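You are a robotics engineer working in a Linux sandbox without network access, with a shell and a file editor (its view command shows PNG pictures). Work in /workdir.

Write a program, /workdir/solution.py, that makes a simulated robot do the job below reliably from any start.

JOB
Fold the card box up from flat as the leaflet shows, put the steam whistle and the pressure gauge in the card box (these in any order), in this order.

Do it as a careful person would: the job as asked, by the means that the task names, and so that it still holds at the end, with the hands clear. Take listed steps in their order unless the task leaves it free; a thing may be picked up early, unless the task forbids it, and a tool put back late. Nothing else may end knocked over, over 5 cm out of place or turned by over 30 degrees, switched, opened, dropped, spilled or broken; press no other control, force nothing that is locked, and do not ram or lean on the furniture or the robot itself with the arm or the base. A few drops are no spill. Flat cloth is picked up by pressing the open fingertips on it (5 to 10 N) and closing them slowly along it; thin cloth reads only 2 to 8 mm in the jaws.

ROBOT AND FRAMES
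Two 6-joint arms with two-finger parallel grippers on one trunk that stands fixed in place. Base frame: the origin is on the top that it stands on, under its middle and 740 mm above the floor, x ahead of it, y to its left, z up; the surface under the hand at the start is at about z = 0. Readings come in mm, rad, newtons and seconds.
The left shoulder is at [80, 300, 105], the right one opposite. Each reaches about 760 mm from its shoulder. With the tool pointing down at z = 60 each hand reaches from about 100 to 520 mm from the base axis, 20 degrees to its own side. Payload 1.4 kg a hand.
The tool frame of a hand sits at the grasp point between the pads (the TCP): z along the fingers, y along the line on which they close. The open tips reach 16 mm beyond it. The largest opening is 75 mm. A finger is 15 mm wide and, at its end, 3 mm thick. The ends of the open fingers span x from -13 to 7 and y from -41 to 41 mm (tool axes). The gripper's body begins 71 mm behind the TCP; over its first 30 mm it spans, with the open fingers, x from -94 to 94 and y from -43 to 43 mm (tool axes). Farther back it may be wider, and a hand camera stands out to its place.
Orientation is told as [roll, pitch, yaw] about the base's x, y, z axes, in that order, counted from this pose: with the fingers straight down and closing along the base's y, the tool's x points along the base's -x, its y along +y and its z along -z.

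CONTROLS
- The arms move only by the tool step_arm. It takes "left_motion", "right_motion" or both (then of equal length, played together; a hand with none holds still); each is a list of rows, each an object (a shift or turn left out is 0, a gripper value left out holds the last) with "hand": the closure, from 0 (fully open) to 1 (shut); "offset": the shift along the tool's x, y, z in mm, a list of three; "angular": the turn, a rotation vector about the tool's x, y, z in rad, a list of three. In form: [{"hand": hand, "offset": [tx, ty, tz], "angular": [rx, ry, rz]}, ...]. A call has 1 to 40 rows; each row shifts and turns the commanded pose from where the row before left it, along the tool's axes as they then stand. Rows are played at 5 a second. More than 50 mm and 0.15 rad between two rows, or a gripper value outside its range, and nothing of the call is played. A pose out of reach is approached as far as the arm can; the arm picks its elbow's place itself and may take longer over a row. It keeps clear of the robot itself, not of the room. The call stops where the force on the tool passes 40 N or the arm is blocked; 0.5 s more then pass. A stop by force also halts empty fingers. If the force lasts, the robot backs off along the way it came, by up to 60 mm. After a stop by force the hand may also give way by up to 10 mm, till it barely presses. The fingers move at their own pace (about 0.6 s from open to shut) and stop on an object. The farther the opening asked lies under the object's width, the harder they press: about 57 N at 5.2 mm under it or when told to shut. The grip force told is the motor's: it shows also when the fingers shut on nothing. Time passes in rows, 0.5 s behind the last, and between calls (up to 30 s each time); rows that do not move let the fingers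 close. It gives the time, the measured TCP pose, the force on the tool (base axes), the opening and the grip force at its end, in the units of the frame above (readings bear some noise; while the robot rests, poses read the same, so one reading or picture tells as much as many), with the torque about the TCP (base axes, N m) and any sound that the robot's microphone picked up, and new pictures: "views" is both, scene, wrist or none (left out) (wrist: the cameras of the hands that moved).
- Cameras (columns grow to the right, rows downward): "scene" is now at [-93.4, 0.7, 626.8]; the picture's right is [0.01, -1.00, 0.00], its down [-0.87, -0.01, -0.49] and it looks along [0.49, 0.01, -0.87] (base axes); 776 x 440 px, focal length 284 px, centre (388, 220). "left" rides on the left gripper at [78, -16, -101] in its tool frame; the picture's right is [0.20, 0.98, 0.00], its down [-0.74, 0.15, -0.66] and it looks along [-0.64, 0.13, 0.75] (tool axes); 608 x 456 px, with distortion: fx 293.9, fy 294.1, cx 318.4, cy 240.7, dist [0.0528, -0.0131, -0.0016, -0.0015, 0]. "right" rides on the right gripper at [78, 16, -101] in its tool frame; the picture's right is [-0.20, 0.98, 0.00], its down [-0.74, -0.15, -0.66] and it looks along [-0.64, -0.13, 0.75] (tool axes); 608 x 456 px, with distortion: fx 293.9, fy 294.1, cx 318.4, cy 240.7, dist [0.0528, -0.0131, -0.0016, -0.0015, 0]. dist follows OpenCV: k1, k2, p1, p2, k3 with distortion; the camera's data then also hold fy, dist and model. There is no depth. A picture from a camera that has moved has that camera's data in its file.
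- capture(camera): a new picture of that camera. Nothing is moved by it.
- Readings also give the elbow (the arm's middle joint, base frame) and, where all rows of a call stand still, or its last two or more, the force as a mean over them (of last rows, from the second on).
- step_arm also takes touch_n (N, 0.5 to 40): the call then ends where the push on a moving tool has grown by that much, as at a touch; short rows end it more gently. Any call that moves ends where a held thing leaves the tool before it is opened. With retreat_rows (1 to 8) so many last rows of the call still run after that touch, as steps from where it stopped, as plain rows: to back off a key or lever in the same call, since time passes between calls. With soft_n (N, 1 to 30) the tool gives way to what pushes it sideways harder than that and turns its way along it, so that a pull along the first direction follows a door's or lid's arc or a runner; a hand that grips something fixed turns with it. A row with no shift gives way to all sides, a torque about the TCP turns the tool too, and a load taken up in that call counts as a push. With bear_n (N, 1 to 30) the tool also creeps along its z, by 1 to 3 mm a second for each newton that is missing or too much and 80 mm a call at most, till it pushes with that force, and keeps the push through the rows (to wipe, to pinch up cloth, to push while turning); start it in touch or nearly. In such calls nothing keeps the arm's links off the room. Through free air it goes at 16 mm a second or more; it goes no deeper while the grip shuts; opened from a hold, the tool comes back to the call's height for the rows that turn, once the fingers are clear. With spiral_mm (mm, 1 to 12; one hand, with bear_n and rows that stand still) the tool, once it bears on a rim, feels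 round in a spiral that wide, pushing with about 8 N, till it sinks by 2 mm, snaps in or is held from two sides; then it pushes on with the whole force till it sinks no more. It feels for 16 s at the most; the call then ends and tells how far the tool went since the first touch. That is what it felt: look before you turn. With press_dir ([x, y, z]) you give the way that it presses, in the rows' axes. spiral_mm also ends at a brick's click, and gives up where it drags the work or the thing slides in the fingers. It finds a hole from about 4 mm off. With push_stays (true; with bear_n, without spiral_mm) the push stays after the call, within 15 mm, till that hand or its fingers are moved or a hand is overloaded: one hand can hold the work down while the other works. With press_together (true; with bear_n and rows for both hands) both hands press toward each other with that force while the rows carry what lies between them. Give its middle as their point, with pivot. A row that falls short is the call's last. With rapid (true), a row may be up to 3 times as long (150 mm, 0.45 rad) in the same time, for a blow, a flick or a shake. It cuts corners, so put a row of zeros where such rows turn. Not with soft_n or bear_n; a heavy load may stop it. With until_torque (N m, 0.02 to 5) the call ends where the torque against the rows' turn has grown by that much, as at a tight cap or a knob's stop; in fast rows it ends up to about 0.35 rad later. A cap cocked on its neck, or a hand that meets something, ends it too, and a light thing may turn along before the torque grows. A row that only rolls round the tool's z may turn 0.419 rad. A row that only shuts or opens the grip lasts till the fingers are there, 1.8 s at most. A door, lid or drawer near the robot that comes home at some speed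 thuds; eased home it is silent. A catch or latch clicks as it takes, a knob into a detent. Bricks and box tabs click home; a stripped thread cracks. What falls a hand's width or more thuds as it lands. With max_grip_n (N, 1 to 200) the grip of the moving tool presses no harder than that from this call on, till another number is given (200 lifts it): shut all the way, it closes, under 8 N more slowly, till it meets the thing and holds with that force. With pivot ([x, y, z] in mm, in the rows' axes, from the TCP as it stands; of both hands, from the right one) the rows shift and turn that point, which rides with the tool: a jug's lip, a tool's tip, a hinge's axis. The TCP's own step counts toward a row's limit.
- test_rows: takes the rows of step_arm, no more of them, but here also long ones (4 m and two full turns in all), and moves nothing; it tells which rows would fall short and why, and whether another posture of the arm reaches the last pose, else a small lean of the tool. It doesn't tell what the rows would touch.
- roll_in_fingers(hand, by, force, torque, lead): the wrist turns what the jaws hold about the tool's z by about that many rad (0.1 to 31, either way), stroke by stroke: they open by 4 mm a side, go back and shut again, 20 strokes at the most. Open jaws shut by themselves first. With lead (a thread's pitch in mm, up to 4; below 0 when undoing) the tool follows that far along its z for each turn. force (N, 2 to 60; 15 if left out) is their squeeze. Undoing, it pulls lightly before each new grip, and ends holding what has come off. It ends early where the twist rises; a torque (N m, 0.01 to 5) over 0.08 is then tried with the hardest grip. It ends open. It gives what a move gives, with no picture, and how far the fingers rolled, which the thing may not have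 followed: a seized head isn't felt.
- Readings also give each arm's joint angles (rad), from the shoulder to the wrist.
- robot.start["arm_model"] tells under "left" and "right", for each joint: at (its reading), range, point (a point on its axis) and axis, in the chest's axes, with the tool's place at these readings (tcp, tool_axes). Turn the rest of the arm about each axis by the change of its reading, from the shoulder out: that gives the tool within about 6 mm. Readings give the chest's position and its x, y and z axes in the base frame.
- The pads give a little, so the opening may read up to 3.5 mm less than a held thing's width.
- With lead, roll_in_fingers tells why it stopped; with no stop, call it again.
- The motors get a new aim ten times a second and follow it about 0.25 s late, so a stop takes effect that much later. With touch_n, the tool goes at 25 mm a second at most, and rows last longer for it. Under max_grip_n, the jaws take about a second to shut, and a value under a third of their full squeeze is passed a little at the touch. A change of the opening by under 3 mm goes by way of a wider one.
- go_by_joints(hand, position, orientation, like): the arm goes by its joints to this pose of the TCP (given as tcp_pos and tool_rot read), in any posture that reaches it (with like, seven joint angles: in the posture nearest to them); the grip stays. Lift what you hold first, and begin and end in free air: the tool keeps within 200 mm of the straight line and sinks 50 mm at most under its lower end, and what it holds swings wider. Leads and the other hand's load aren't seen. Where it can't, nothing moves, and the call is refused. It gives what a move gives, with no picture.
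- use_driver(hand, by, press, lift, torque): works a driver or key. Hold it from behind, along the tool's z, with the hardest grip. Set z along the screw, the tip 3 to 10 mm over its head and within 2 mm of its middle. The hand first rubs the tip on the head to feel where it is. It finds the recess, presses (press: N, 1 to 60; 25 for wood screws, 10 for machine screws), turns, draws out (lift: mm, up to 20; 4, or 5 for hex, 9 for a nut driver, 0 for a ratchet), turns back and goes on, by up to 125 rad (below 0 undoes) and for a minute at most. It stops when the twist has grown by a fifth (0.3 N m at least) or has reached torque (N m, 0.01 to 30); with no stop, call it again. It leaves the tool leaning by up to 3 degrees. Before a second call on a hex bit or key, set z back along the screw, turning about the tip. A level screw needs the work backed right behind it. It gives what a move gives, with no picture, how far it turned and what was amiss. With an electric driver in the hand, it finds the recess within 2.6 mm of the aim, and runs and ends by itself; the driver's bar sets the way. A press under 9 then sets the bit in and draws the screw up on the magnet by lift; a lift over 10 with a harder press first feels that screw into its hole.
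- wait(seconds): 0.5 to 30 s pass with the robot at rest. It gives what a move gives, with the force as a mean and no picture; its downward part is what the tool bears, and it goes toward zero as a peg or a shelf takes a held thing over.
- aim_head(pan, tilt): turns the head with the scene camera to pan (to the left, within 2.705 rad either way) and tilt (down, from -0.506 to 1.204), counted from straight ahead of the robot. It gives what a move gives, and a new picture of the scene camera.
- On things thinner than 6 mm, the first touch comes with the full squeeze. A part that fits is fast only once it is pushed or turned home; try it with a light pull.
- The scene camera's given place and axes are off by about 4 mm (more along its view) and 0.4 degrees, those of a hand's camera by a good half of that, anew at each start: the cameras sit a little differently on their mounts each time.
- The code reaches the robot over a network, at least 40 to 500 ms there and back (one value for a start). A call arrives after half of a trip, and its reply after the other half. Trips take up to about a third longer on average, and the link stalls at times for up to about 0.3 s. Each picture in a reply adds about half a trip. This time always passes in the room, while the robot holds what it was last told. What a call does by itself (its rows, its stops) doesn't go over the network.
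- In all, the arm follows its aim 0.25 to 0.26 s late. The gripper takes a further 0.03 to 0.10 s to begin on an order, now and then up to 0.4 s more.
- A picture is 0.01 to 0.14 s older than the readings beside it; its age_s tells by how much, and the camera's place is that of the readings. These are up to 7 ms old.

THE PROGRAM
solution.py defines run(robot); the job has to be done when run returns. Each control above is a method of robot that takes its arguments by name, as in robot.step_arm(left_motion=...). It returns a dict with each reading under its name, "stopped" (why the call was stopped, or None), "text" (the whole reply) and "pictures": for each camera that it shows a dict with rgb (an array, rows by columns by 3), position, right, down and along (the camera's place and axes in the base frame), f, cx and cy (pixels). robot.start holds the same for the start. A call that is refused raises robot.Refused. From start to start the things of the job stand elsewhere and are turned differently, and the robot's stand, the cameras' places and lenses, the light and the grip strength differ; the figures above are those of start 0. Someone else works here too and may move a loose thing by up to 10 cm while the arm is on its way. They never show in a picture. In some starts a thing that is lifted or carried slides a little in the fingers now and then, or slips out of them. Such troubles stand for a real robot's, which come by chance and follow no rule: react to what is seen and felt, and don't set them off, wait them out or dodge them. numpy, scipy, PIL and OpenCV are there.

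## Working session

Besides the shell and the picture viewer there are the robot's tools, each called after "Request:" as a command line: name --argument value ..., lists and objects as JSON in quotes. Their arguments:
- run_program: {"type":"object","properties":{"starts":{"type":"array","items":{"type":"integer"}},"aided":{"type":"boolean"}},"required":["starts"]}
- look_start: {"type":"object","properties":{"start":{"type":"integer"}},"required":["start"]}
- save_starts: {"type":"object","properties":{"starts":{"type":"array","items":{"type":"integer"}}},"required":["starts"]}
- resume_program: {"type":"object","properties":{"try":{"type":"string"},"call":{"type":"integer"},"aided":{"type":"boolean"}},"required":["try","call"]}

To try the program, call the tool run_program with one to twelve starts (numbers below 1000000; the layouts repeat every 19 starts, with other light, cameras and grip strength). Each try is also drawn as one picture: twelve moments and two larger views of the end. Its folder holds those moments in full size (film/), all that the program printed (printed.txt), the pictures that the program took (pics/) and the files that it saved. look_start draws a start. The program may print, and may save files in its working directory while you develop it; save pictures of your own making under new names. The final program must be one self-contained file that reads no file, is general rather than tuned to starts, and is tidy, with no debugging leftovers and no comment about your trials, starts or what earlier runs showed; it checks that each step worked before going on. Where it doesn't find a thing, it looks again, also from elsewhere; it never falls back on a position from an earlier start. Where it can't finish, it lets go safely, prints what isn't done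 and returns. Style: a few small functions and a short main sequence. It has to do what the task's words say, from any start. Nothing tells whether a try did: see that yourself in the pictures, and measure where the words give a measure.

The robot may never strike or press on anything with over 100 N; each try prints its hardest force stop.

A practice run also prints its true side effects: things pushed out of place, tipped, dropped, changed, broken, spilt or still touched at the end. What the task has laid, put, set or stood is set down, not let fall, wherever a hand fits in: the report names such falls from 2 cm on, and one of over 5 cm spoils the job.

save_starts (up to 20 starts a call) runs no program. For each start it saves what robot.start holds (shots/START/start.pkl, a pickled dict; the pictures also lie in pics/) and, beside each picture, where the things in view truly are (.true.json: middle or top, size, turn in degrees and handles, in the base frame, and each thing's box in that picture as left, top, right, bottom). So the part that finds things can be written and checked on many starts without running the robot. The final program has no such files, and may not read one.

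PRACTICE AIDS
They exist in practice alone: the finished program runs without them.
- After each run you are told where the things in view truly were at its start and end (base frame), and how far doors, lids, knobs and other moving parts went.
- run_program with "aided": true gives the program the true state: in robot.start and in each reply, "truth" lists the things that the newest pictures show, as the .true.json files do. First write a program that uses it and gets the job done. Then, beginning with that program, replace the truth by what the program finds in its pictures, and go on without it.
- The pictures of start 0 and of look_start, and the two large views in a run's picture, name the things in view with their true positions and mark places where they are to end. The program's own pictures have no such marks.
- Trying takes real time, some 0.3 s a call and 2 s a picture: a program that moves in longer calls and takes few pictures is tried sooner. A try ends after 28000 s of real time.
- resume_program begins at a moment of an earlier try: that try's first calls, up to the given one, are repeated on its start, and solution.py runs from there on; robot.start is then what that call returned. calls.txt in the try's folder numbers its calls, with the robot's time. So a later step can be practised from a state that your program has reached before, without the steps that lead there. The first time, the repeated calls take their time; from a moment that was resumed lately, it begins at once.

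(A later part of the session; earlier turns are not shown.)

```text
truly, parts that move: card box right front ear turns from 90 (shut) to 0 (open) degrees: 0 at the start, -77.8 to 167.9 on the way, 89.5 at the end; card box left inner wall turns from 90 (shut) to 0 (open) degrees: 0 at the start, 0 to 111.3 on the way, 89.4 at the end; card box left wall top turns from 90 (shut) to 0 (open) degrees: 0 at the start, -0.7 to 98.5 on the way, 89.8 at the end; card box left back ear turns from 90 (shut) to 0 (open) degrees: 0 at the start, -78.8 to 162.8 on the way, 89.5 at the end; card box right inner wall turns from 90 (shut) to 0 (open) degrees: 0 at the start, -0.4 to 111.2 on the way, 85.7 at the end; card box left outer wall turns from 90 (shut) to 0 (open) degrees: 0 at the start, -0.2 to 90.6 on the way, 89.4 at the end; card box right wall top turns from 90 (shut) to 0 (open) degrees: 0 at the start, 0 to 98.1 on the way, 93.5 at the end; card box right outer wall turns from 90 (shut) to 0 (open) degrees: 0 at the start, -0.2 to 90.8 on the way, 89.4 at the end

start 118: the program ran to its end; ended at 1274 s after 630 calls; force stops 5, the hardest at 43 N; side effects: none; picture: runs/055_start118/film.png
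truly, at the start (base frame, mm): card box middle [265.0, -60.0, 2.0], turned -18.0 degrees; steam whistle middle [350.0, 212.0, 14.0], turned -61.0 degrees; card box inside top [267.0, -57.0, 3.0], turned -18.0 degrees; pressure gauge middle [383.0, -317.0, 12.0], turned 111.0 degrees; card box right front ear middle [351.0, -176.0, 2.0], turned to 0.0 degrees (shut 90.0, open 0.0); card box right inner wall middle [429.0, -113.0, 2.0], turned to 0.0 degrees (shut 90.0, open 0.0); card box right wall top middle [403.0, -105.0, 2.0], turned to 0.0 degrees (shut 90.0, open 0.0); card box right outer wall middle [377.0, -96.0, 2.0], turned to 0.0 degrees (shut 90.0, open 0.0); card box front wall middle [239.0, -142.0, 2.0], turned to 0.0 degrees (shut 90.0, open 0.0); card box right back ear middle [402.0, -16.0, 2.0], turned to 0.0 degrees (shut 90.0, open 0.0); box leaflet middle [568.0, -34.0, 133.0], turned -88.0 degrees; card box back wall middle [292.0, 21.0, 2.0], turned to 0.0 degrees (shut 90.0, open 0.0); card box left back ear middle [180.0, 56.0, 2.0], turned to 0.0 degrees (shut 90.0, open 0.0); card box left front ear middle [128.0, -105.0, 2.0], turned to 0.0 degrees (shut 90.0, open 0.0); card box left outer wall middle [154.0, -24.0, 2.0], turned to 0.0 degrees (shut 90.0, open 0.0); card box left wall top middle [128.0, -16.0, 2.0], turned to 0.0 degrees (shut 90.0, open 0.0)
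truly, at the end (base frame, mm): card box middle [252.0, 7.0, 2.0], turned -88.0 degrees; steam whistle middle [315.0, 337.0, 14.0], turned -92.0 degrees; card box inside top [256.0, 7.0, 3.0], turned -88.0 degrees; pressure gauge middle [383.0, -317.0, 12.0], turned 111.0 degrees; card box left wall top middle [249.0, 129.0, 43.0], turned to 39.2 degrees (shut 90.0, open 0.0); card box right inner wall middle [257.0, -164.0, 8.0], turned to 12.7 degrees (shut 90.0, open 0.0); card box left inner wall middle [250.0, 106.0, 52.0], turned to 74.7 degrees (shut 90.0, open 0.0); card box left outer wall middle [249.0, 115.0, 21.0], turned to 52.2 degrees (shut 90.0, open 0.0); card box right wall top middle [256.0, -138.0, 2.0], turned to -0.3 degrees (shut 90.0, open 0.0); card box left front ear middle [216.0, 96.0, 24.0], turned to 89.1 degrees (shut 90.0, open 0.0); card box right outer wall middle [256.0, -111.0, 2.0], turned to 0.8 degrees (shut 90.0, open 0.0); card box right back ear middle [291.0, -91.0, 24.0], turned to 69.9 degrees (shut 90.0, open 0.0); card box right front ear middle [218.0, -95.0, 24.0], turned to 65.5 degrees (shut 90.0, open 0.0); card box back wall middle [314.0, 9.0, 26.0], turned to 90.6 degrees (shut 90.0, open 0.0); card box front wall middle [191.0, 5.0, 26.0], turned to 90.5 degrees (shut 90.0, open 0.0); box leaflet middle [568.0, -34.0, 133.0], turned -88.0 degrees
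truly, parts that move: card box right front ear turns from 90 (shut) to 0 (open) degrees: 0 at the start, -78.6 to 153.3 on the way, 65.5 at the end; card box right inner wall turns from 90 (shut) to 0 (open) degrees: 0 at the start, 0 to 36.4 on the way, 12.7 at the end; card box right wall top turns from 90 (shut) to 0 (open) degrees: 0 at the start, -0.3 to 4.5 on the way, -0.3 at the end; card box right outer wall turns from 90 (shut) to 0 (open) degrees: 0 at the start, -0.2 to 4.2 on the way, 0.8 at the end; card box front wall turns from 90 (shut) to 0 (open) degrees: 0 at the start, 0 to 160.9 on the way, 90.5 at the end; card box right back ear turns from 90 (shut) to 0 (open) degrees: 0 at the start, -78.8 to 158.9 on the way, 69.9 at the end; card box back wall turns from 90 (shut) to 0 (open) degrees: 0 at the start, -0.1 to 161.4 on the way, 90.6 at the end; card box left back ear turns from 90 (shut) to 0 (open) degrees: 0 at the start, -78.8 to 163.1 on the way, 89 at the end
Stopped: an inner wall would not fold. Not done: folding the box, putting the whistle and the gauge in

start 2119: the program ran to its end; ended at 911 s after 518 calls; force stops 2, the hardest at 40 N; side effects: none; picture: runs/055_start2119/film.png
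truly, at the start (base frame, mm): card box middle [266.0, -48.0, 2.0], turned 77.0 degrees; steam whistle middle [401.0, 269.0, 14.0], turned 136.0 degrees; card box inside top [262.0, -47.0, 3.0], turned 77.0 degrees; pressure gauge middle [406.0, -393.0, 12.0], turned 114.0 degrees; card box left front ear middle [322.0, -181.0, 2.0], turned to 0.0 degrees (shut 90.0, open 0.0); card box left inner wall middle [227.0, -216.0, 2.0], turned to 0.0 degrees (shut 90.0, open 0.0); card box right inner wall middle [305.0, 119.0, 2.0], turned to 0.0 degrees (shut 90.0, open 0.0); card box left wall top middle [234.0, -189.0, 2.0], turned to 0.0 degrees (shut 90.0, open 0.0); card box left outer wall middle [240.0, -163.0, 2.0], turned to 0.0 degrees (shut 90.0, open 0.0); card box right wall top middle [299.0, 93.0, 2.0], turned to 0.0 degrees (shut 90.0, open 0.0); card box front wall middle [350.0, -68.0, 2.0], turned to 0.0 degrees (shut 90.0, open 0.0); card box right front ear middle [375.0, 47.0, 2.0], turned to 0.0 degrees (shut 90.0, open 0.0); card box right outer wall middle [293.0, 66.0, 2.0], turned to 0.0 degrees (shut 90.0, open 0.0); card box right back ear middle [210.0, 84.0, 2.0], turned to 0.0 degrees (shut 90.0, open 0.0); card box left back ear middle [158.0, -143.0, 2.0], turned to 0.0 degrees (shut 90.0, open 0.0); box leaflet middle [588.0, 1.0, 133.0], turned -91.0 degrees
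truly, at the end (base frame, mm): card box middle [267.0, -5.0, 1.0], turned 91.0 degrees; steam whistle middle [293.0, -3.0, 17.0], turned 0.0 degrees; card box inside top [263.0, -5.0, 3.0], turned 91.0 degrees; pressure gauge middle [245.0, 2.0, 14.0], turned 155.0 degrees; card box left wall top middle [268.0, -95.0, 49.0], turned to 93.5 degrees (shut 90.0, open 0.0); card box left front ear middle [303.0, -95.0, 25.0], turned to 89.5 degrees (shut 90.0, open 0.0); card box left outer wall middle [268.0, -98.0, 26.0], turned to 89.4 degrees (shut 90.0, open 0.0); card box left inner wall middle [268.0, -91.0, 25.0], turned to 85.7 degrees (shut 90.0, open 0.0); card box right wall top middle [267.0, 85.0, 49.0], turned to 92.4 degrees (shut 90.0, open 0.0); card box right outer wall middle [267.0, 89.0, 26.0], turned to 89.4 degrees (shut 90.0, open 0.0); card box right front ear middle [302.0, 86.0, 25.0], turned to 89.5 degrees (shut 90.0, open 0.0); card box right inner wall middle [267.0, 82.0, 26.0], turned to 86.7 degrees (shut 90.0, open 0.0); card box front wall middle [329.0, -4.0, 26.0], turned to 88.8 degrees (shut 90.0, open 0.0); card box back wall middle [206.0, -5.0, 26.0], turned to 90.6 degrees (shut 90.0, open 0.0); box leaflet middle [588.0, 1.0, 133.0], turned -91.0 degrees
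truly, parts that move: card box left front ear turns from 90 (shut) to 0 (open) degrees: 0 at the start, -54.1 to 165.2 on the way, 89.5 at the end; card box left inner wall turns from 90 (shut) to 0 (open) degrees: 0 at the start, -0.3 to 111 on the way, 85.7 at the end; card box right inner wall turns from 90 (shut) to 0 (open) degrees: 0 at the start, -0.1 to 110.8 on the way, 86.7 at the end; card box left wall top turns from 90 (shut) to 0 (open) degrees: 0 at the start, -0.3 to 98.7 on the way, 93.5 at the end; card box left outer wall turns from 90 (shut) to 0 (open) degrees: 0 at the start, -0.2 to 90.6 on the way, 89.4 at the end; card box right wall top turns from 90 (shut) to 0 (open) degrees: 0 at the start, -0.2 to 98.7 on the way, 92.4 at the end; card box front wall turns from 90 (shut) to 0 (open) degrees: 0 at the start, 0 to 154.5 on the way, 88.8 at the end; card box right front ear turns from 90 (shut) to 0 (open) degrees: 0 at the start, -54.1 to 166.3 on the way, 89.5 at the end

start 3120: the program ran to its end; ended at 996 s after 624 calls; force stops 1, the hardest at 40 N; side effects: none; picture: runs/055_start3120/film.png
truly, at the start (base frame, mm): card box middle [265.0, -60.0, 2.0], turned -18.0 degrees; steam whistle middle [350.0, 212.0, 14.0], turned -61.0 degrees; card box inside top [267.0, -57.0, 3.0], turned -18.0 degrees; pressure gauge middle [383.0, -317.0, 12.0], turned 111.0 degrees; card box right front ear middle [351.0, -176.0, 2.0], turned to 0.0 degrees (shut 90.0, open 0.0); card box right inner wall middle [429.0, -113.0, 2.0], turned to 0.0 degrees (shut 90.0, open 0.0); card box right wall top middle [403.0, -105.0, 2.0], turned to 0.0 degrees (shut 90.0, open 0.0); card box right outer wall middle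 [377.0, -96.0, 2.0], turned to 0.0 degrees (shut 90.0, open 0.0); card box front wall middle [239.0, -142.0, 2.0], turned to 0.0 degrees (shut 90.0, open 0.0); card box right back ear middle [402.0, -16.0, 2.0], turned to 0.0 degrees (shut 90.0, open 0.0); box leaflet middle [568.0, -34.0, 133.0], turned -88.0 degrees; card box back wall middle [292.0, 21.0, 2.0], turned to 0.0 degrees (shut 90.0, open 0.0); card box left back ear middle [180.0, 56.0, 2.0], turned to 0.0 degrees (shut 90.0, open 0.0); card box left front ear middle [128.0, -105.0, 2.0], turned to 0.0 degrees (shut 90.0, open 0.0); card box left outer wall middle [154.0, -24.0, 2.0], turned to 0.0 degrees (shut 90.0, open 0.0); card box left wall top middle [128.0, -16.0, 2.0], turned to 0.0 degrees (shut 90.0, open 0.0)
truly, at the end (base frame, mm): card box middle [238.0, -12.0, 1.0], turned -96.0 degrees; steam whistle middle [280.0, -9.0, 17.0], turned -3.0 degrees; card box inside top [242.0, -13.0, 3.0], turned -96.0 degrees; pressure gauge middle [217.0, -8.0, 14.0], turned -155.0 degrees; card box left wall top middle [248.0, 78.0, 49.0], turned to 91.8 degrees (shut 90.0, open 0.0); card box right wall top middle [228.0, -102.0, 49.0], turned to 93.4 degrees (shut 90.0, open 0.0); card box right back ear middle [262.0, -106.0, 24.0], turned to 89.5 degrees (shut 90.0, open 0.0); card box left outer wall middle [248.0, 81.0, 26.0], turned to 89.4 degrees (shut 90.0, open 0.0); card box right outer wall middle [227.0, -105.0, 26.0], turned to 89.4 degrees (shut 90.0, open 0.0); card box left inner wall middle [248.0, 74.0, 26.0], turned to 87.4 degrees (shut 90.0, open 0.0); card box right inner wall middle [228.0, -98.0, 25.0], turned to 85.8 degrees (shut 90.0, open 0.0); card box back wall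 middle [299.0, -19.0, 26.0], turned to 90.6 degrees (shut 90.0, open 0.0); card box front wall middle [176.0, -5.0, 26.0], turned to 88.7 degrees (shut 90.0, open 0.0); box leaflet middle [568.0, -34.0, 133.0], turned -88.0 degrees
truly, parts that move: card box right front ear turns from 90 (shut) to 0 (open) degrees: 0 at the start, -78.9 to 156.7 on the way, 89.5 at the end; card box right inner wall turns from 90 (shut) to 0 (open) degrees: 0 at the start, 0 to 110.9 on the way, 85.8 at the end; card box right wall top turns from 90 (shut) to 0 (open) degrees: 0 at the start, 0 to 98.7 on the way, 93.4 at the end; card box right outer wall turns from 90 (shut) to 0 (open) degrees: 0 at the start, -0.2 to 90.6 on the way, 89.4 at the end; card box front wall turns from 90 (shut) to 0 (open) degrees: 0 at the start, 0 to 161.5 on the way, 88.7 at the end; card box right back ear turns from 90 (shut) to 0 (open) degrees: 0 at the start, -78.9 to 158.3 on the way, 89.5 at the end; card box back wall turns from 90 (shut) to 0 (open) degrees: 0 at the start, -0.1 to 161.2 on the way, 90.6 at the end; card box left back ear turns from 90 (shut) to 0 (open) degrees: 0 at the start, -78.9 to 161.3 on the way, 89.5 at the end

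start 4121: the program ran to its end; ended at 885 s after 536 calls; force stops 0; side effects: none; picture: runs/055_start4121/film.png
truly, at the start (base frame, mm): card box middle [398.0, -71.0, 2.0], turned -108.0 degrees; steam whistle middle [253.0, 229.0, 14.0], turned -43.0 degrees; card box inside top [401.0, -72.0, 3.0], turned -108.0 degrees; pressure gauge middle [186.0, -236.0, 12.0], turned -96.0 degrees; card box right inner wall middle [344.0, -234.0, 2.0], turned to 0.0 degrees (shut 90.0, open 0.0); card box right back ear middle [441.0, -209.0, 2.0], turned to 0.0 degrees (shut 90.0, open 0.0); card box right wall top middle [352.0, -209.0, 2.0], turned to 0.0 degrees (shut 90.0, open 0.0); card box right outer wall middle [361.0, -183.0, 2.0], turned to 0.0 degrees (shut 90.0, open 0.0); card box right front ear middle [281.0, -156.0, 2.0], turned to 0.0 degrees (shut 90.0, open 0.0); card box left inner wall middle [452.0, 92.0, 2.0], turned to 0.0 degrees (shut 90.0, open 0.0); card box back wall middle [479.0, -98.0, 2.0], turned to 0.0 degrees (shut 90.0, open 0.0); card box left front ear middle [354.0, 66.0, 2.0], turned to 0.0 degrees (shut 90.0, open 0.0); card box left wall top middle [443.0, 66.0, 2.0], turned to 0.0 degrees (shut 90.0, open 0.0); card box left outer wall middle [435.0, 40.0, 2.0], turned to 0.0 degrees (shut 90.0, open 0.0); card box front wall middle [316.0, -44.0, 2.0], turned to 0.0 degrees (shut 90.0, open 0.0); box leaflet middle [637.0, -69.0, 133.0], turned -91.0 degrees
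truly, at the end (base frame, mm): card box middle [256.0, 4.0, 1.0], turned -94.0 degrees; steam whistle middle [283.0, 4.0, 17.0], turned 176.0 degrees; card box inside top [260.0, 3.0, 3.0], turned -94.0 degrees; pressure gauge middle [230.0, -3.0, 14.0], turned -24.0 degrees; card box left wall top middle [263.0, 94.0, 49.0], turned to 93.3 degrees (shut 90.0, open 0.0); card box left outer wall middle [263.0, 97.0, 26.0], turned to 89.4 degrees (shut 90.0, open 0.0); card box right wall top middle [249.0, -86.0, 49.0], turned to 93.3 degrees (shut 90.0, open 0.0); card box left back ear middle [298.0, 91.0, 25.0], turned to 89.5 degrees (shut 90.0, open 0.0); card box right back ear middle [284.0, -89.0, 25.0], turned to 89.5 degrees (shut 90.0, open 0.0); card box left inner wall middle [262.0, 90.0, 25.0], turned to 85.8 degrees (shut 90.0, open 0.0); card box right outer wall middle [249.0, -90.0, 26.0], turned to 89.4 degrees (shut 90.0, open 0.0); card box right inner wall middle [250.0, -83.0, 25.0], turned to 85.9 degrees (shut 90.0, open 0.0); card box back wall middle [318.0, -1.0, 26.0], turned to 88.8 degrees (shut 90.0, open 0.0); card box front wall middle [194.0, 8.0, 26.0], turned to 89.1 degrees (shut 90.0, open 0.0); box leaflet middle [637.0, -69.0, 133.0], turned -91.0 degrees
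truly, parts that move: card box right inner wall turns from 90 (shut) to 0 (open) degrees: 0 at the start, 0 to 110.3 on the way, 85.9 at the end; card box right back ear turns from 90 (shut) to 0 (open) degrees: 0 at the start, -78.1 to 157.5 on the way, 89.5 at the end; card box right wall top turns from 90 (shut) to 0 (open) degrees: 0 at the start, -0.5 to 98.5 on the way, 93.3 at the end; card box right outer wall turns from 90 (shut) to 0 (open) degrees: 0 at the start, -0.2 to 90.6 on the way, 89.4 at the end; card box right front ear turns from 90 (shut) to 0 (open) degrees: 0 at the start, -60.1 to 159.6 on the way, 89.5 at the end; card box left inner wall turns from 90 (shut) to 0 (open) degrees: 0 at the start, 0 to 109.9 on the way, 85.8 at the end; card box back wall turns from 90 (shut) to 0 (open) degrees: 0 at the start, 0 to 160.9 on the way, 88.8 at the end; card box left front ear turns from 90 (shut) to 0 (open) degrees: 0 at the start, -60.1 to 171 on the way, 89.5 at the end

start 5122: the program ran to its end; ended at 860 s after 467 calls; force stops 2, the hardest at 40 N; side effects: none; picture: runs/055_start5122/film.png
truly, at the start (base frame, mm): card box middle [155.0, -22.0, 2.0], turned 88.0 degrees; steam whistle middle [284.0, -208.0, 14.0], turned 123.0 degrees; card box inside top [151.0, -22.0, 3.0], turned 88.0 degrees; pressure gauge middle [293.0, 293.0, 12.0], turned 81.0 degrees; card box left front ear middle [234.0, -143.0, 2.0], turned to 0.0 degrees (shut 90.0, open 0.0); card box right front ear middle [244.0, 91.0, 2.0], turned to 0.0 degrees (shut 90.0, open 0.0); card box left inner wall middle [148.0, -194.0, 2.0], turned to 0.0 degrees (shut 90.0, open 0.0); card box right inner wall middle [162.0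, 149.0, 2.0], turned to 0.0 degrees (shut 90.0, open 0.0); card box left wall top middle [149.0, -167.0, 2.0], turned to 0.0 degrees (shut 90.0, open 0.0); card box right wall top middle [161.0, 122.0, 2.0], turned to 0.0 degrees (shut 90.0, open 0.0); card box left outer wall middle [150.0, -140.0, 2.0], turned to 0.0 degrees (shut 90.0, open 0.0); card box right outer wall middle [160.0, 95.0, 2.0], turned to 0.0 degrees (shut 90.0, open 0.0); card box front wall middle [241.0, -26.0, 2.0], turned to 0.0 degrees (shut 90.0, open 0.0); card box left back ear middle [66.0, -136.0, 2.0], turned to 0.0 degrees (shut 90.0, open 0.0); card box right back ear middle [76.0, 98.0, 2.0], turned to 0.0 degrees (shut 90.0, open 0.0); card box back wall middle [69.0, -19.0, 2.0], turned to 0.0 degrees (shut 90.0, open 0.0)
truly, at the end (base frame, mm): card box middle [254.0, -4.0, 1.0], turned 87.0 degrees; steam whistle middle [282.0, -9.0, 17.0], turned 177.0 degrees; card box inside top [250.0, -4.0, 3.0], turned 87.0 degrees; pressure gauge middle [233.0, -11.0, 14.0], turned 19.0 degrees; card box right wall top middle [260.0, 86.0, 49.0], turned to 93.2 degrees (shut 90.0, open 0.0); card box left wall top middle [249.0, -94.0, 49.0], turned to 93.4 degrees (shut 90.0, open 0.0); card box right outer wall middle [260.0, 89.0, 26.0], turned to 89.4 degrees (shut 90.0, open 0.0); card box left outer wall middle [249.0, -98.0, 26.0], turned to 89.4 degrees (shut 90.0, open 0.0); card box right front ear middle [294.0, 84.0, 24.0], turned to 89.5 degrees (shut 90.0, open 0.0); card box right inner wall middle [259.0, 82.0, 26.0], turned to 85.9 degrees (shut 90.0, open 0.0); card box left inner wall middle [249.0, -91.0, 25.0], turned to 85.8 degrees (shut 90.0, open 0.0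); card box front wall middle [316.0, -8.0, 26.0], turned to 89.6 degrees (shut 90.0, open 0.0); card box back wall middle [193.0, -1.0, 26.0], turned to 90.5 degrees (shut 90.0, open 0.0)
truly, parts that move: card box left front ear turns from 90 (shut) to 0 (open) degrees: 0 at the start, -77.2 to 162.2 on the way, 89.5 at the end; card box right front ear turns from 90 (shut) to 0 (open) degrees: 0 at the start, -77.2 to 163.3 on the way, 89.5 at the end; card box left inner wall turns from 90 (shut) to 0 (open) degrees: 0 at the start, -0.4 to 110.4 on the way, 85.8 at the end; card box right inner wall turns from 90 (shut) to 0 (open) degrees: 0 at the start, -0.3 to 110.1 on the way, 85.9 at the end; card box left wall top turns from 90 (shut) to 0 (open) degrees: 0 at the start, -0.4 to 98.6 on the way, 93.4 at the end; card box right wall top turns from 90 (shut) to 0 (open) degrees: 0 at the start, -0.1 to 99.1 on the way, 93.2 at the end; card box left outer wall turns from 90 (shut) to 0 (open) degrees: 0 at the start, -0.2 to 90.6 on the way, 89.4 at the end; card box right outer wall turns from 90 (shut) to 0 (open) degrees: 0 at the start, -0.2 to 91.1 on the way, 89.4 at the end

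start 6123: the program ran to its end; ended at 881 s after 420 calls; force stops 2, the hardest at 40 N; side effects: none; picture: runs/055_start6123/film.png
truly, at the start (base frame, mm): card box middle [319.0, 90.0, 2.0], turned -61.0 degrees; steam whistle middle [224.0, 328.0, 14.0], turned 126.0 degrees; card box inside top [322.0, 92.0, 3.0], turned -61.0 degrees; pressure gauge middle [380.0, -356.0, 12.0], turned -128.0 degrees; card box left back ear middle [336.0, 233.0, 2.0], turned to 0.0 degrees (shut 90.0, open 0.0); card box back wall middle [394.0, 132.0, 2.0], turned to 0.0 degrees (shut 90.0, open 0.0); card box left wall top middle [249.0, 217.0, 2.0], turned to 0.0 degrees (shut 90.0, open 0.0); card box left outer wall middle [262.0, 193.0, 2.0], turned to 0.0 degrees (shut 90.0, open 0.0); card box left inner wall middle [236.0, 241.0, 2.0], turned to 0.0 degrees (shut 90.0, open 0.0); card box right inner wall middle [401.0, -60.0, 2.0], turned to 0.0 degrees (shut 90.0, open 0.0); card box left front ear middle [188.0, 152.0, 2.0], turned to 0.0 degrees (shut 90.0, open 0.0); card box right wall top middle [389.0, -37.0, 2.0], turned to 0.0 degrees (shut 90.0, open 0.0); card box right front ear middle [301.0, -53.0, 2.0], turned to 0.0 degrees (shut 90.0, open 0.0); card box right back ear middle [449.0, 29.0, 2.0], turned to 0.0 degrees (shut 90.0, open 0.0); card box right outer wall middle [375.0, -13.0, 2.0], turned to 0.0 degrees (shut 90.0, open 0.0); card box front wall middle [244.0, 49.0, 2.0], turned to 0.0 degrees (shut 90.0, open 0.0)
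truly, at the end (base frame, mm): card box middle [264.0, -1.0, 1.0], turned -90.0 degrees; steam whistle middle [237.0, 3.0, 17.0], turned 1.0 degrees; card box inside top [268.0, -1.0, 3.0], turned -90.0 degrees; pressure gauge middle [283.0, -9.0, 14.0], turned -17.0 degrees; card box left wall top middle [264.0, 89.0, 49.0], turned to 93.3 degrees (shut 90.0, open 0.0); card box right wall top middle [263.0, -91.0, 49.0], turned to 93.4 degrees (shut 90.0, open 0.0); card box left outer wall middle [264.0, 93.0, 26.0], turned to 89.4 degrees (shut 90.0, open 0.0); card box right outer wall middle [263.0, -94.0, 26.0], turned to 89.4 degrees (shut 90.0, open 0.0); card box left inner wall middle [264.0, 86.0, 25.0], turned to 85.9 degrees (shut 90.0, open 0.0); card box right inner wall middle [263.0, -87.0, 25.0], turned to 85.7 degrees (shut 90.0, open 0.0); card box back wall middle [325.0, -1.0, 26.0], turned to 91.0 degrees (shut 90.0, open 0.0); card box front wall middle [203.0, -1.0, 26.0], turned to 91.3 degrees (shut 90.0, open 0.0); box leaflet middle [582.0, 9.0, 133.0], turned -79.0 degrees; brass bonnet middle [205.0, 705.0, 39.0], turned 90.0 degrees
truly, parts that move: card box left back ear turns from 90 (shut) to 0 (open) degrees: 0 at the start, -78.4 to 162.4 on the way, 89.5 at the end; card box back wall turns from 90 (shut) to 0 (open) degrees: 0 at the start, 0 to 161 on the way, 91 at the end; card box left wall top turns from 90 (shut) to 0 (open) degrees: 0 at the start, -0.7 to 98.8 on the way, 93.3 at the end; card box left outer wall turns from 90 (shut) to 0 (open) degrees: 0 at the start, -0.2 to 90.9 on the way, 89.4 at the end; card box left inner wall turns from 90 (shut) to 0 (open) degrees: 0 at the start, -0.1 to 111.1 on the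 way, 85.9 at the end; card box right inner wall turns from 90 (shut) to 0 (open) degrees: 0 at the start, 0 to 110.4 on the way, 85.7 at the end; card box left front ear turns from 90 (shut) to 0 (open) degrees: 0 at the start, -75.9 to 166.8 on the way, 89.5 at the end; card box right wall top turns from 90 (shut) to 0 (open) degrees: 0 at the start, -0.5 to 98.7 on the way, 93.4 at the end
```

View /workdir/runs/055_start118/film.png

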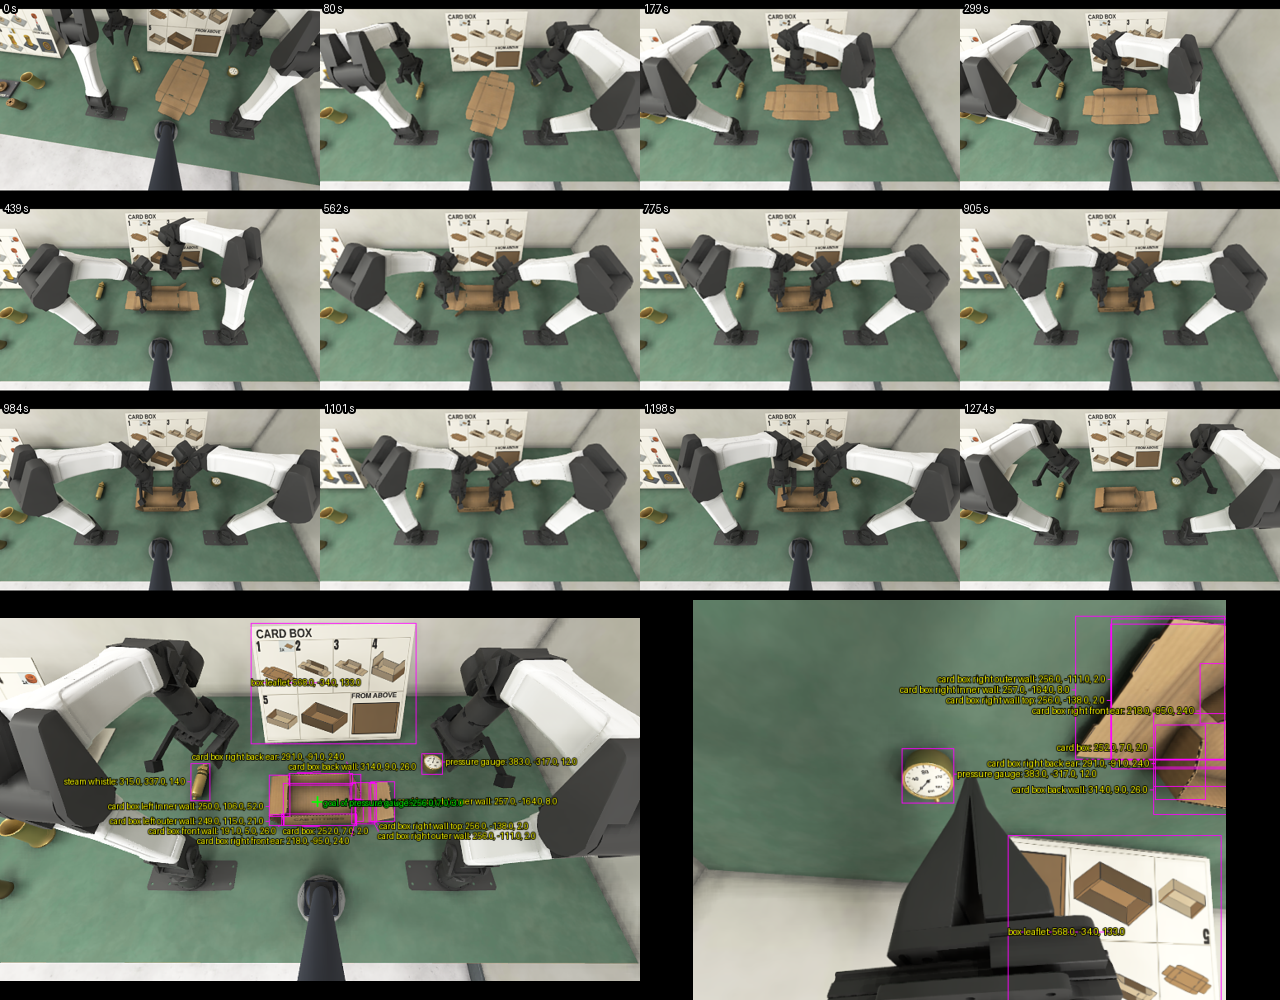

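```bash
cd /workdir; ls src dev; cat dev/mk.sh; cat dev/s.sh; cat dev/final.py; ls runs/055_start118/pics | wc -l; ls runs/055_start118/pics | tail -120 | grep png | tr '\n' ' '
```

```text
dev:
base.py
dbg.py
dbg2.py
dry.py
e1.py
e10.py
e11.py
e12.py
e13.py
e14.py
e15.py
e16.py
e17.py
e18.py
e19.py
e2.py
e20.py
e21.py
e22.py
e23.py
e24.py
e25.py
e26.py
e27.py
e3.py
e4.py
e5.py
e6.py
e7.py
e8.py
e9.py
final.py
final_v1.py
fit0.py
hull.py
kin.py
last.sh
lib.py
mk.sh
mont.py
old_f_fold.py
onlyslide.py
probe.py
s.sh
shift.py
sub.py
t.sh
v.sh
view.sh
viz.py
w.sh

src:
a_geom.py
b_arm.py
c_card.py
d_world.py
d_world2.py
e_move.py
f_fold.py
g_things.py
# usage: mk.sh [extra dev file]
cd /workdir; cat src/[a-y]_*.py dev/dbg2.py ${1:+dev/$1.py} > solution.py; python3 -m py_compile solution.py; python3 -m pyflakes solution.py 2>/dev/null | head
# usage: s.sh RUN [width]  : summary of troubles
cd /workdir; date; for r in runs/$1*; do echo $r $(head -2 $r/printed.txt); grep -E 'TROUBLE|EXC|WRONG|unsound|END' $r/log.txt | sed 's/ | .*//; s/Trouble(//; s/stopped in row//; s/the force on the tool passed/F>/' | cut -c1-${2:-130} | head -${3:-14}; done
import glob, re
lines = ''.join(open(f).read() for f in sorted(glob.glob('/workdir/src/*.py'))).split('\n')
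text = '\n'.join(l for l in lines if not re.match(r'\s*(note|mark)\(', l) and '#DEBUG' not in l)
assert text.count(', state, cover, matched, missed, bare))') == 1
text = text.replace(', state, cover, matched, missed, bare))', ', state, cover))').replace('key=lambda fit: fit[0])[:4]', 'key=lambda fit: fit[0])')
text = re.sub(r'\n{4,}', '\n\n\n', text).rstrip('\n') + '\n'
open('/workdir/solution.py', 'w').write(text)
366
439_scene.png 444_left.png 445_right.png 446_scene.png 448_left.png 449_right.png 456_left.png 457_right.png 458_scene.png 460_left.png 461_right.png 462_scene.png 464_left.png 465_right.png 473_left.png 474_right.png 475_scene.png 479_right.png 482_left.png 508_left.png 509_scene.png 511_left.png 512_right.png 513_scene.png 517_left.png 518_right.png 519_scene.png 521_left.png 522_right.png 529_left.png 530_right.png 531_scene.png 535_right.png 538_left.png 557_left.png 558_right.png 559_scene.png 565_right.png 568_left.png 593_left.png 594_right.png 595_scene.png 599_left.png 600_right.png 601_scene.png 603_left.png 604_right.png 610_left.png 611_right.png 612_scene.png 616_right.png 619_left.png 632_left.png 633_right.png 634_scene.png 640_right.png 643_left.png 662_left.png 663_right.png 664_scene.png 
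```

```bash
cd /workdir; cat dev/dbg2.py; cat dev/mont.py | head -30; cat dev/t.sh dev/v.sh dev/w.sh; grep -n "note(\|mark(\|#DEBUG" src/*.py | cut -c1-200
```

```text
import pickle, copy, sys, traceback
LOG = open('log.txt', 'w'); REC = []; CHEAT = True
def log(*a, **k): print(*a, file=LOG, flush=True, **k)
def fmt(a, n=1): return '(' + ','.join(f'{x:.{n}f}' for x in a) + ')'
def truths(c):
    if c.reply.get('truth'): c.T = {t['name']: t for t in c.reply['truth']}
    return {t['name']: t for t in c.reply.get('truth', []) or []}
def true_state(c):
    T = truths(c); out = {}
    if 'card box' in T: c.flip = 1 if np.cos(np.radians(T['card box']['yaw'] + 90) - c.world.state[2]) > 0 else -1
    f = getattr(c, 'flip', 1); S = {-f: 'front', f: 'back'}; E = {f: 'left', -f: 'right'}
    for h in HINGES:
        n = {'wall': lambda: f'{S[h[1]]} wall', 'ear': lambda: f'{E[h[2]]} {S[h[1]]} ear', 'outer': lambda: f'{E[h[1]]} outer wall', 'top': lambda: f'{E[h[1]]} wall top', 'inner': lambda: f'{E[h[1]]} inner wall'}[h[0]]()
        if 'card box ' + n in T: out[h] = T['card box ' + n]['now']
    return out, T.get('card box')
def short(h): return {'wall': lambda: 'NF'[h[1] > 0], 'ear': lambda: 'e' + 'nf'[h[1] > 0] + 'rl'[h[2] > 0]}.get(h[0], lambda: h[0][0] + 'rl'[h[1] > 0])()
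def note(c, tag, *sides):
    if tag == 'trouble': tag = 'TROUBLE ' + repr(sys.exc_info()[1])[:70] + ' ' + '>'.join(f.name for f in traceback.extract_tb(sys.exc_info()[2])[1:4])
    r = c.reply; t = f"[{tag}] {r['clock']:.0f}s #{getattr(c, 'calls', 0)}"; R = c.world.frame()[0]
    for s in sides:
        a, m = c.to_box(c.actual(s)), c.to_box(c.meant(s))
        t += f" | {NAME[s][0]} {fmt(a.tip, 0)} e{fmt(a.tip - m.tip, 0)} F{fmt(R.T @ c.arms[s].force, 0)} w={a.gap:.0f}"
    f, b = true_state(c)
    t += ' | ' + ' '.join(f'{short(h)}={v:.0f}' for h, v in f.items() if abs(v) > 1.5)
    if b: t += f" box={int(b['centre'][0])},{int(b['centre'][1])},{int(b['centre'][2])},{b['yaw']:.0f},{b['tilt']}"
    for n, k in (('steam whistle', 'W'), ('pressure gauge', 'G')):
        x = truths(c).get(n)
        if x: t += f" {k}={x['centre'][0]:.0f},{x['centre'][1]:.0f},{x['centre'][2]:.0f},{x['yaw']:.0f},{x['tilt']}"
    if tag.startswith('free'):
        if f: t += ' ERR ' + ' '.join(f'{short(h)}:{c.world.fold(h) - v:+.0f}' for h, v in f.items() if abs(c.world.fold(h) - v) > 5) + (' ' + fmt(c.world.state[:2] - b['centre'][:2], 0) if b and np.hypot(*(c.world.state[:2] - b['centre'][:2])) > 12 else '')
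        else: t += ' ' + ' '.join(f'{short(h)}={c.world.fold(h):.0f}' for h in HINGES if abs(c.world.fold(h)) > 1.5) + f' box={c.world.state[0]:.0f},{c.world.state[1]:.0f},{np.degrees(c.world.state[2]):.0f}'
    log(t)
def mark(c, tag): log('MARK', tag, c.calls, f"{c.reply['clock']:.0f}s")
class Spy:
    def __init__(s, robot): s.robot = robot; s.start = robot.start; s.cell = None; s.Refused = robot.Refused
    def __getattr__(s, name):
        def call(**kw):
            r = getattr(s.robot, name)(**kw); c = s.cell
            c.calls = getattr(c, 'calls', 0) + 1
            if r.get('heard'): log('  SOUND', r['heard'])
            if 'truth' in r and name == 'capture': c.reply = dict(c.reply, truth=r['truth'])
            REC.append(dict(name=name, n=c.calls, r={k: dict((m, dict(p, rgb=cv2.imencode('.jpg', p['rgb'], [1, 97])[1])) for m, p in v.items()) if k == 'pictures' else v for k, v in r.items()},
                            arms={k: copy.deepcopy(vars(a)) for k, a in c.arms.items()}, state=c.world.state.copy(), cover=c.world.cover.copy(), true=true_state(c),
                            things=[(copy.copy(t.place), t.base) for t in c.things]))
            return r
        return call
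_init, _run, _update = Cell.__init__, run, World.update
def init(c, robot): _init(c, robot); robot.cell = c; c.world.cell = c; c.calls = 0
def update(w, views, outcomes=({},)):
    ok = _update(w, views, outcomes); c = w.cell; REC[-1].setdefault('updates', []).append((len(views), outcomes, ok))
    best = max(w.trials, key=lambda t: t[0])
    if not ok: log(f'  unsound #{c.calls}', len(views), [(int(t[4]), int(t[5]), round(t[6])) for t in w.trials])
    f, b = true_state(c)
    if ok and CHEAT:
        for h, v in f.items():
            if abs(v - w.fold(h)) > (25 if h[0] in ('ear', 'top', 'inner') else 12):
                log(f'  WRONG #{c.calls} {short(h)} est {w.fold(h):.0f} true {v:.0f}', [round(t[0] - best[0]) for t in w.trials])
    return ok
Cell.__init__, World.update = init, update
def run(robot):
    spy = Spy(robot)
    try: _run(spy); spy.cell.view(); note(spy.cell, 'free END')
    except Exception as e: log('EXC', repr(e), [(f.name, f.lineno) for f in traceback.extract_tb(e.__traceback__)])
    finally: pickle.dump(REC, open('rec.pkl', 'wb'))
import sys
from PIL import Image, ImageDraw
out=sys.argv[1]; cols=int(sys.argv[2]); sc=float(sys.argv[3]); fs=sys.argv[4:]
ims=[Image.open(f).convert('RGB') for f in fs]
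ims=[im.resize((int(im.width*sc),int(im.height*sc)),Image.LANCZOS) for im in ims]
w=max(i.width for i in ims);h=max(i.height for i in ims)
M=Image.new('RGB',(w*cols,h*((len(ims)+cols-1)//cols)))
for i,(im,f) in enumerate(zip(ims,fs)):
    ImageDraw.Draw(im).text((3,3),'/'.join(f.split('/')[-3:]).replace('pics/',''),fill=(255,255,0)); M.paste(im,((i%cols)*w,(i//cols)*h))
M.save(out)
# usage: t.sh RUN : the tucks, compact
cd /workdir; for r in runs/$1*; do echo; echo -n $r; python3 - $r/log.txt <<'P2'
import sys,re
for l in open(sys.argv[1]):
    m=re.match(r'\[(over|low|seat|drag \d+|wipe \d+|top|home|STOP[^\]]*)\].*?\| ([lr]) \(([^)]*)\) e\(([^)]*)\) F\(([^)]*)\) w=(\d+)',l)
    if 'SOUND' in l: print(' CLICK' if 'click' in l else ' '+l.strip(),end='')
    if not m: continue
    t,s=m[1],m[2]; g=lambda k:(re.search(' '+k+s+r'=(-?\d+)',l) or [0,'0'])[1]
    if t=='over': print('\n '+s,end='')
    if t.startswith('STOP'): t='STOP'
    if t=='STOP' and int(g('o'))<30: continue
    F=m[5].split(','); z=m[3].split(',')[2]
    print(f" {t.replace(' ','')[:1]+t[5:] if t[:4] in('drag','wipe') else t}:{g('t')}/{g('i')}"+(f"(z{z},F{F[1].lstrip('-')},{F[2]})" if t[:4] in('drag','wipe','home') else ''),end='')
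P2
done; echo
# usage: v.sh RUNPREFIX [width]   compact log
cd /workdir; date
for R in runs/$1*; do echo $R; python3 - $R/log.txt ${2:-170} <<'P'
import sys,re
last={}
for l in open(sys.argv[1]):
    l=l.rstrip()
    if re.match(r'\[(gripped|laying|under|in|pinch 40|held)\]',l): continue
    l=re.sub(r' EST.*','',l); l=l.replace(' !!taken:','')
    if l.startswith('[free'): l=re.sub(r'\| [lr] \([^|]*','',l)
    def f(m):
        k,v=m.group(1),m.group(2)
        if k in('w',): return m.group(0)
        if last.get(k)==v: return ''
        last[k]=v; return m.group(0)
    l=re.sub(r' (\w+)=([-\d,]+)',f,l); l=re.sub(r' #\d+','',l)
    print(l[:int(sys.argv[2])])
P
done
# usage: w.sh RUN FROM-PATTERN [extra grep -v pattern]
cd /workdir; sh dev/v.sh $1 ${4:-150} | awk -v pat="$2" '/^runs/{p=0;print} $0~pat{p=1} p||/EXC/' | grep -v -E -e '^.(rolled|ear|up|pinch)' -e 'look failed' -e "${3:-^XXX}" | sed 's/ | / /g; s/\.0\b//g'
src/b_arm.py:72:        self.force = np.array(reply[self.name + "_force"])  #DEBUG
src/d_world.py:205:        self.trials = fits  #DEBUG
src/e_move.py:35:        self.reply = robot.start  #DEBUG
src/e_move.py:38:        self.reply = reply  #DEBUG
src/e_move.py:117:                note(self, why[:40], *aims)
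src/e_move.py:122:            note(self, "STOP " + why[:70], *aims)
src/e_move.py:210:        note(self, f"find_box {score:.2f} {place.round(2)}")
src/e_move.py:239:        note(self, f"find {thing.name[-5:]} {[round(f[0], 2) for f in found]} {place[:2].round()} {np.degrees(place[2]):.0f}")
src/f_fold.py:78:    note(cell, "free slid")
src/f_fold.py:92:            note(cell, "trouble")
src/f_fold.py:114:        note(cell, "trouble")
src/f_fold.py:118:    note(cell, "free recovered")
src/f_fold.py:138:            note(cell, "free " + aim[:12])
src/f_fold.py:140:            note(cell, "trouble")
src/f_fold.py:197:    note(cell, f"rolled {lean}", side)
src/f_fold.py:277:    note(cell, "laid", side)
src/f_fold.py:296:    note(cell, "free straight")
src/f_fold.py:356:    note(cell, "over", side)
src/f_fold.py:358:    note(cell, "low", side)
src/f_fold.py:374:        note(cell, "seat", side)
src/f_fold.py:379:            note(cell, f"drag {grip}", side)
src/f_fold.py:384:            note(cell, f"wipe {wipe}", side)
src/f_fold.py:402:        note(cell, "top", side)
src/f_fold.py:405:        note(cell, "home", side)
src/f_fold.py:472:    mark(cell, "walls")
src/f_fold.py:475:    mark(cell, "ears")
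src/f_fold.py:479:    mark(cell, "folded")
src/g_things.py:50:    note(cell, f"free surveyed {cell.work_place[0]:.0f}")
src/g_things.py:98:    note(cell, f"plan {cost:.0f} {NAME[side]} h{heading:.0f} p{np.degrees(np.arccos(-grip.tool[2, 2])):.0f} g{grip.gap:.0f} {place.round(1)}")
src/g_things.py:134:    note(cell, f"felt {height:.1f} at {depth}", side)
src/g_things.py:147:    note(cell, "gripped", side)
src/g_things.py:166:    note(cell, "set down", side)
src/g_things.py:194:        note(cell, "carried", side)
src/g_things.py:204:        note(cell, "trouble")
src/g_things.py:225:            note(cell, "trouble")
src/g_things.py:280:    mark(cell, "cleared")
src/g_things.py:287:        mark(cell, "packed")
```

```bash
cd /workdir; sed -n 300,630p runs/055_start118/calls.txt | awk '{printf "%s:%s:%s ", $1,$2,substr($4,1,4)}' | fold -w 220; ls runs/055_start118/pics | grep png | sed -n 100,130p | tr '\n' ' '; ls runs/055_start118/film
```

```text
300:553.4:step 301:555.2:step 302:555.5:capt 303:557.4:step 304:558.6:step 305:559.8:step 306:561.0:step 307:561.3:capt 308:565.0:step 309:567.1:step 310:568.6:step 311:571.0:step 312:574.9:step 313:575.2:capt 314:575.6:
capt 315:579.1:step 316:579.4:capt 317:581.8:step 318:590.0:step 319:593.7:step 320:595.1:step 321:595.4:capt 322:595.9:capt 323:601.3:step 324:601.6:capt 325:604.0:step 326:613.0:step 327:614.4:step 328:618.8:step 329:6
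20.1:step 330:620.4:capt 331:620.8:capt 332:625.9:step 333:626.2:capt 334:628.5:step 335:630.5:step 336:635.0:step 337:638.1:step 338:638.4:capt 339:638.9:capt 340:645.1:step 341:645.4:capt 342:647.4:step 343:649.8:step 
344:652.0:step 345:652.3:capt 346:656.5:step 347:656.8:capt 348:658.7:step 349:661.3:step 350:663.5:step 351:663.8:capt 352:669.7:step 353:670.0:capt 354:673.3:step 355:675.1:step 356:677.8:step 357:680.1:step 358:682.5:
step 359:684.7:step 360:686.3:step 361:689.0:step 362:691.4:step 363:695.0:step 364:697.5:step 365:699.7:step 366:703.8:step 367:706.2:step 368:708.5:step 369:710.6:step 370:713.5:step 371:716.1:step 372:719.8:step 373:7
22.2:step 374:724.4:step 375:728.3:step 376:730.9:step 377:734.4:step 378:734.7:capt 379:735.1:capt 380:740.7:step 381:741.0:capt 382:744.3:step 383:746.2:step 384:748.8:step 385:751.1:step 386:753.5:step 387:755.8:step 
388:757.4:step 389:760.0:step 390:762.5:step 391:766.1:step 392:768.6:step 393:770.8:step 394:774.7:step 395:777.1:step 396:779.3:step 397:781.0:step 398:783.8:step 399:786.4:step 400:790.1:step 401:792.5:step 402:794.8:
step 403:798.5:step 404:801.1:step 405:804.6:step 406:804.9:capt 407:805.3:capt 408:809.9:step 409:813.8:step 410:817.7:step 411:821.7:step 412:822.0:capt 413:822.4:capt 414:822.9:capt 415:825.1:step 416:825.4:capt 417:8
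25.8:capt 418:828.1:step 419:830.2:step 420:831.6:step 421:832.8:step 422:834.0:step 423:836.7:step 424:837.0:capt 425:837.5:capt 426:838.0:capt 427:841.2:step 428:841.5:capt 429:842.0:capt 430:842.5:capt 431:844.6:step 
432:844.9:capt 433:845.4:capt 434:847.6:step 435:849.7:step 436:851.1:step 437:852.5:step 438:853.8:step 439:855.0:step 440:857.7:step 441:858.0:capt 442:858.4:capt 443:858.9:capt 444:863.3:step 445:867.2:step 446:869.8:
step 447:870.1:capt 448:874.2:step 449:877.9:step 450:878.2:capt 451:881.8:step 452:883.6:step 453:886.2:step 454:888.1:step 455:889.9:step 456:892.1:step 457:893.8:step 458:896.4:step 459:898.9:step 460:902.5:step 461:9
05.0:step 462:907.2:step 463:911.2:step 464:913.7:step 465:915.9:step 466:917.5:step 467:920.4:step 468:923.1:step 469:926.8:step 470:929.3:step 471:931.6:step 472:935.4:step 473:938.1:step 474:941.5:step 475:941.8:capt 
476:942.3:capt 477:952.0:step 478:952.3:capt 479:952.7:capt 480:953.2:capt 481:958.4:step 482:962.3:step 483:966.2:step 484:966.5:capt 485:967.0:capt 486:967.4:capt 487:969.6:step 488:969.9:capt 489:970.4:capt 490:972.6:
step 491:975.5:step 492:977.0:step 493:978.4:step 494:979.6:step 495:982.3:step 496:982.6:capt 497:983.1:capt 498:983.5:capt 499:987.9:step 500:991.8:step 501:994.5:step 502:994.7:capt 503:998.9:step 504:1002.6:step 505:
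1002.9:capt 506:1006.2:step 507:1008.0:step 508:1010.7:step 509:1012.5:step 510:1014.9:step 511:1017.1:step 512:1018.7:step 513:1021.4:step 514:1023.8:step 515:1027.5:step 516:1029.9:step 517:1032.1:step 518:1033.2:step 
519:1036.5:step 520:1037.5:go_b 521:1040.3:step 522:1041.3:go_b 523:1041.6:capt 524:1042.1:capt 525:1042.5:capt 526:1047.7:step 527:1051.6:step 528:1054.2:step 529:1056.9:step 530:1059.5:step 531:1059.8:capt 532:1064.0:s
tep 533:1067.7:step 534:1067.9:capt 535:1071.2:step 536:1073.1:step 537:1076.2:step 538:1078.1:step 539:1079.9:step 540:1082.1:step 541:1083.7:step 542:1086.4:step 543:1088.8:step 544:1092.5:step 545:1094.9:step 546:1097
.1:step 547:1101.2:step 548:1103.7:step 549:1105.9:step 550:1107.5:step 551:1110.3:step 552:1113.0:step 553:1116.3:step 554:1119.3:step 555:1120.4:go_b 556:1123.0:step 557:1124.0:go_b 558:1124.3:capt 559:1124.8:capt 560:
1125.3:capt 561:1130.6:step 562:1134.5:step 563:1138.4:step 564:1138.7:capt 565:1139.2:capt 566:1139.7:capt 567:1141.8:step 568:1142.1:capt 569:1142.5:capt 570:1144.8:step 571:1146.8:step 572:1148.2:step 573:1149.5:step 
574:1152.2:step 575:1152.5:capt 576:1152.9:capt 577:1153.4:capt 578:1157.8:step 579:1161.7:step 580:1164.3:step 581:1164.6:capt 582:1168.8:step 583:1172.4:step 584:1172.7:capt 585:1176.0:step 586:1177.9:step 587:1180.5:s
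tep 588:1182.3:step 589:1184.2:step 590:1186.4:step 591:1188.0:step 592:1189.8:step 593:1192.4:step 594:1193.4:go_b 595:1196.2:step 596:1197.3:go_b 597:1197.6:capt 598:1198.0:capt 599:1198.5:capt 600:1203.9:step 601:1207
.8:step 602:1210.4:step 603:1213.0:step 604:1215.7:step 605:1216.0:capt 606:1220.1:step 607:1223.8:step 608:1224.1:capt 609:1227.6:step 610:1229.4:step 611:1232.6:step 612:1234.4:step 613:1236.8:step 614:1239.0:step 615:
1240.6:step 616:1243.3:step 617:1245.7:step 618:1249.4:step 619:1251.8:step 620:1254.1:step 621:1255.2:step 622:1258.3:step 623:1259.3:go_b 624:1262.1:step 625:1263.1:go_b 626:1263.4:capt 627:1263.9:capt 628:1264.4:capt 
629:1269.8:step 630:1273.7:step 321_scene.png 326_right.png 330_left.png 335_left.png 342_left.png 343_scene.png 345_left.png 350_left.png 351_scene.png 353_left.png 359_left.png 360_scene.png 362_left.png 367_left.png 368_scene.png 370_left.png 374_left.png 376_left.png 380_left.png 382_left.png 409_left.png 410_scene.png 412_left.png 438_left.png 439_scene.png 444_left.png 445_right.png 446_scene.png 448_left.png 449_right.png 456_left.png 00_0s.png
01_80s.png
02_177s.png
03_299s.png
04_439s.png
05_562s.png
06_775s.png
07_905s.png
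08_984s.png
09_1101s.png
10_1198s.png
11_1274s.png
```

```bash
cd /workdir; P=runs/055_start118/pics; python3 dev/mont.py /tmp/m.png 4 0.6 $P/367_left.png $P/370_left.png $P/374_left.png $P/376_left.png $P/380_left.png $P/382_left.png $P/409_left.png $P/412_left.png $P/438_left.png $P/479_right.png $P/482_left.png $P/508_left.png; sh dev/mk.sh; wc -l solution.py
```

```text
1815 solution.py
```

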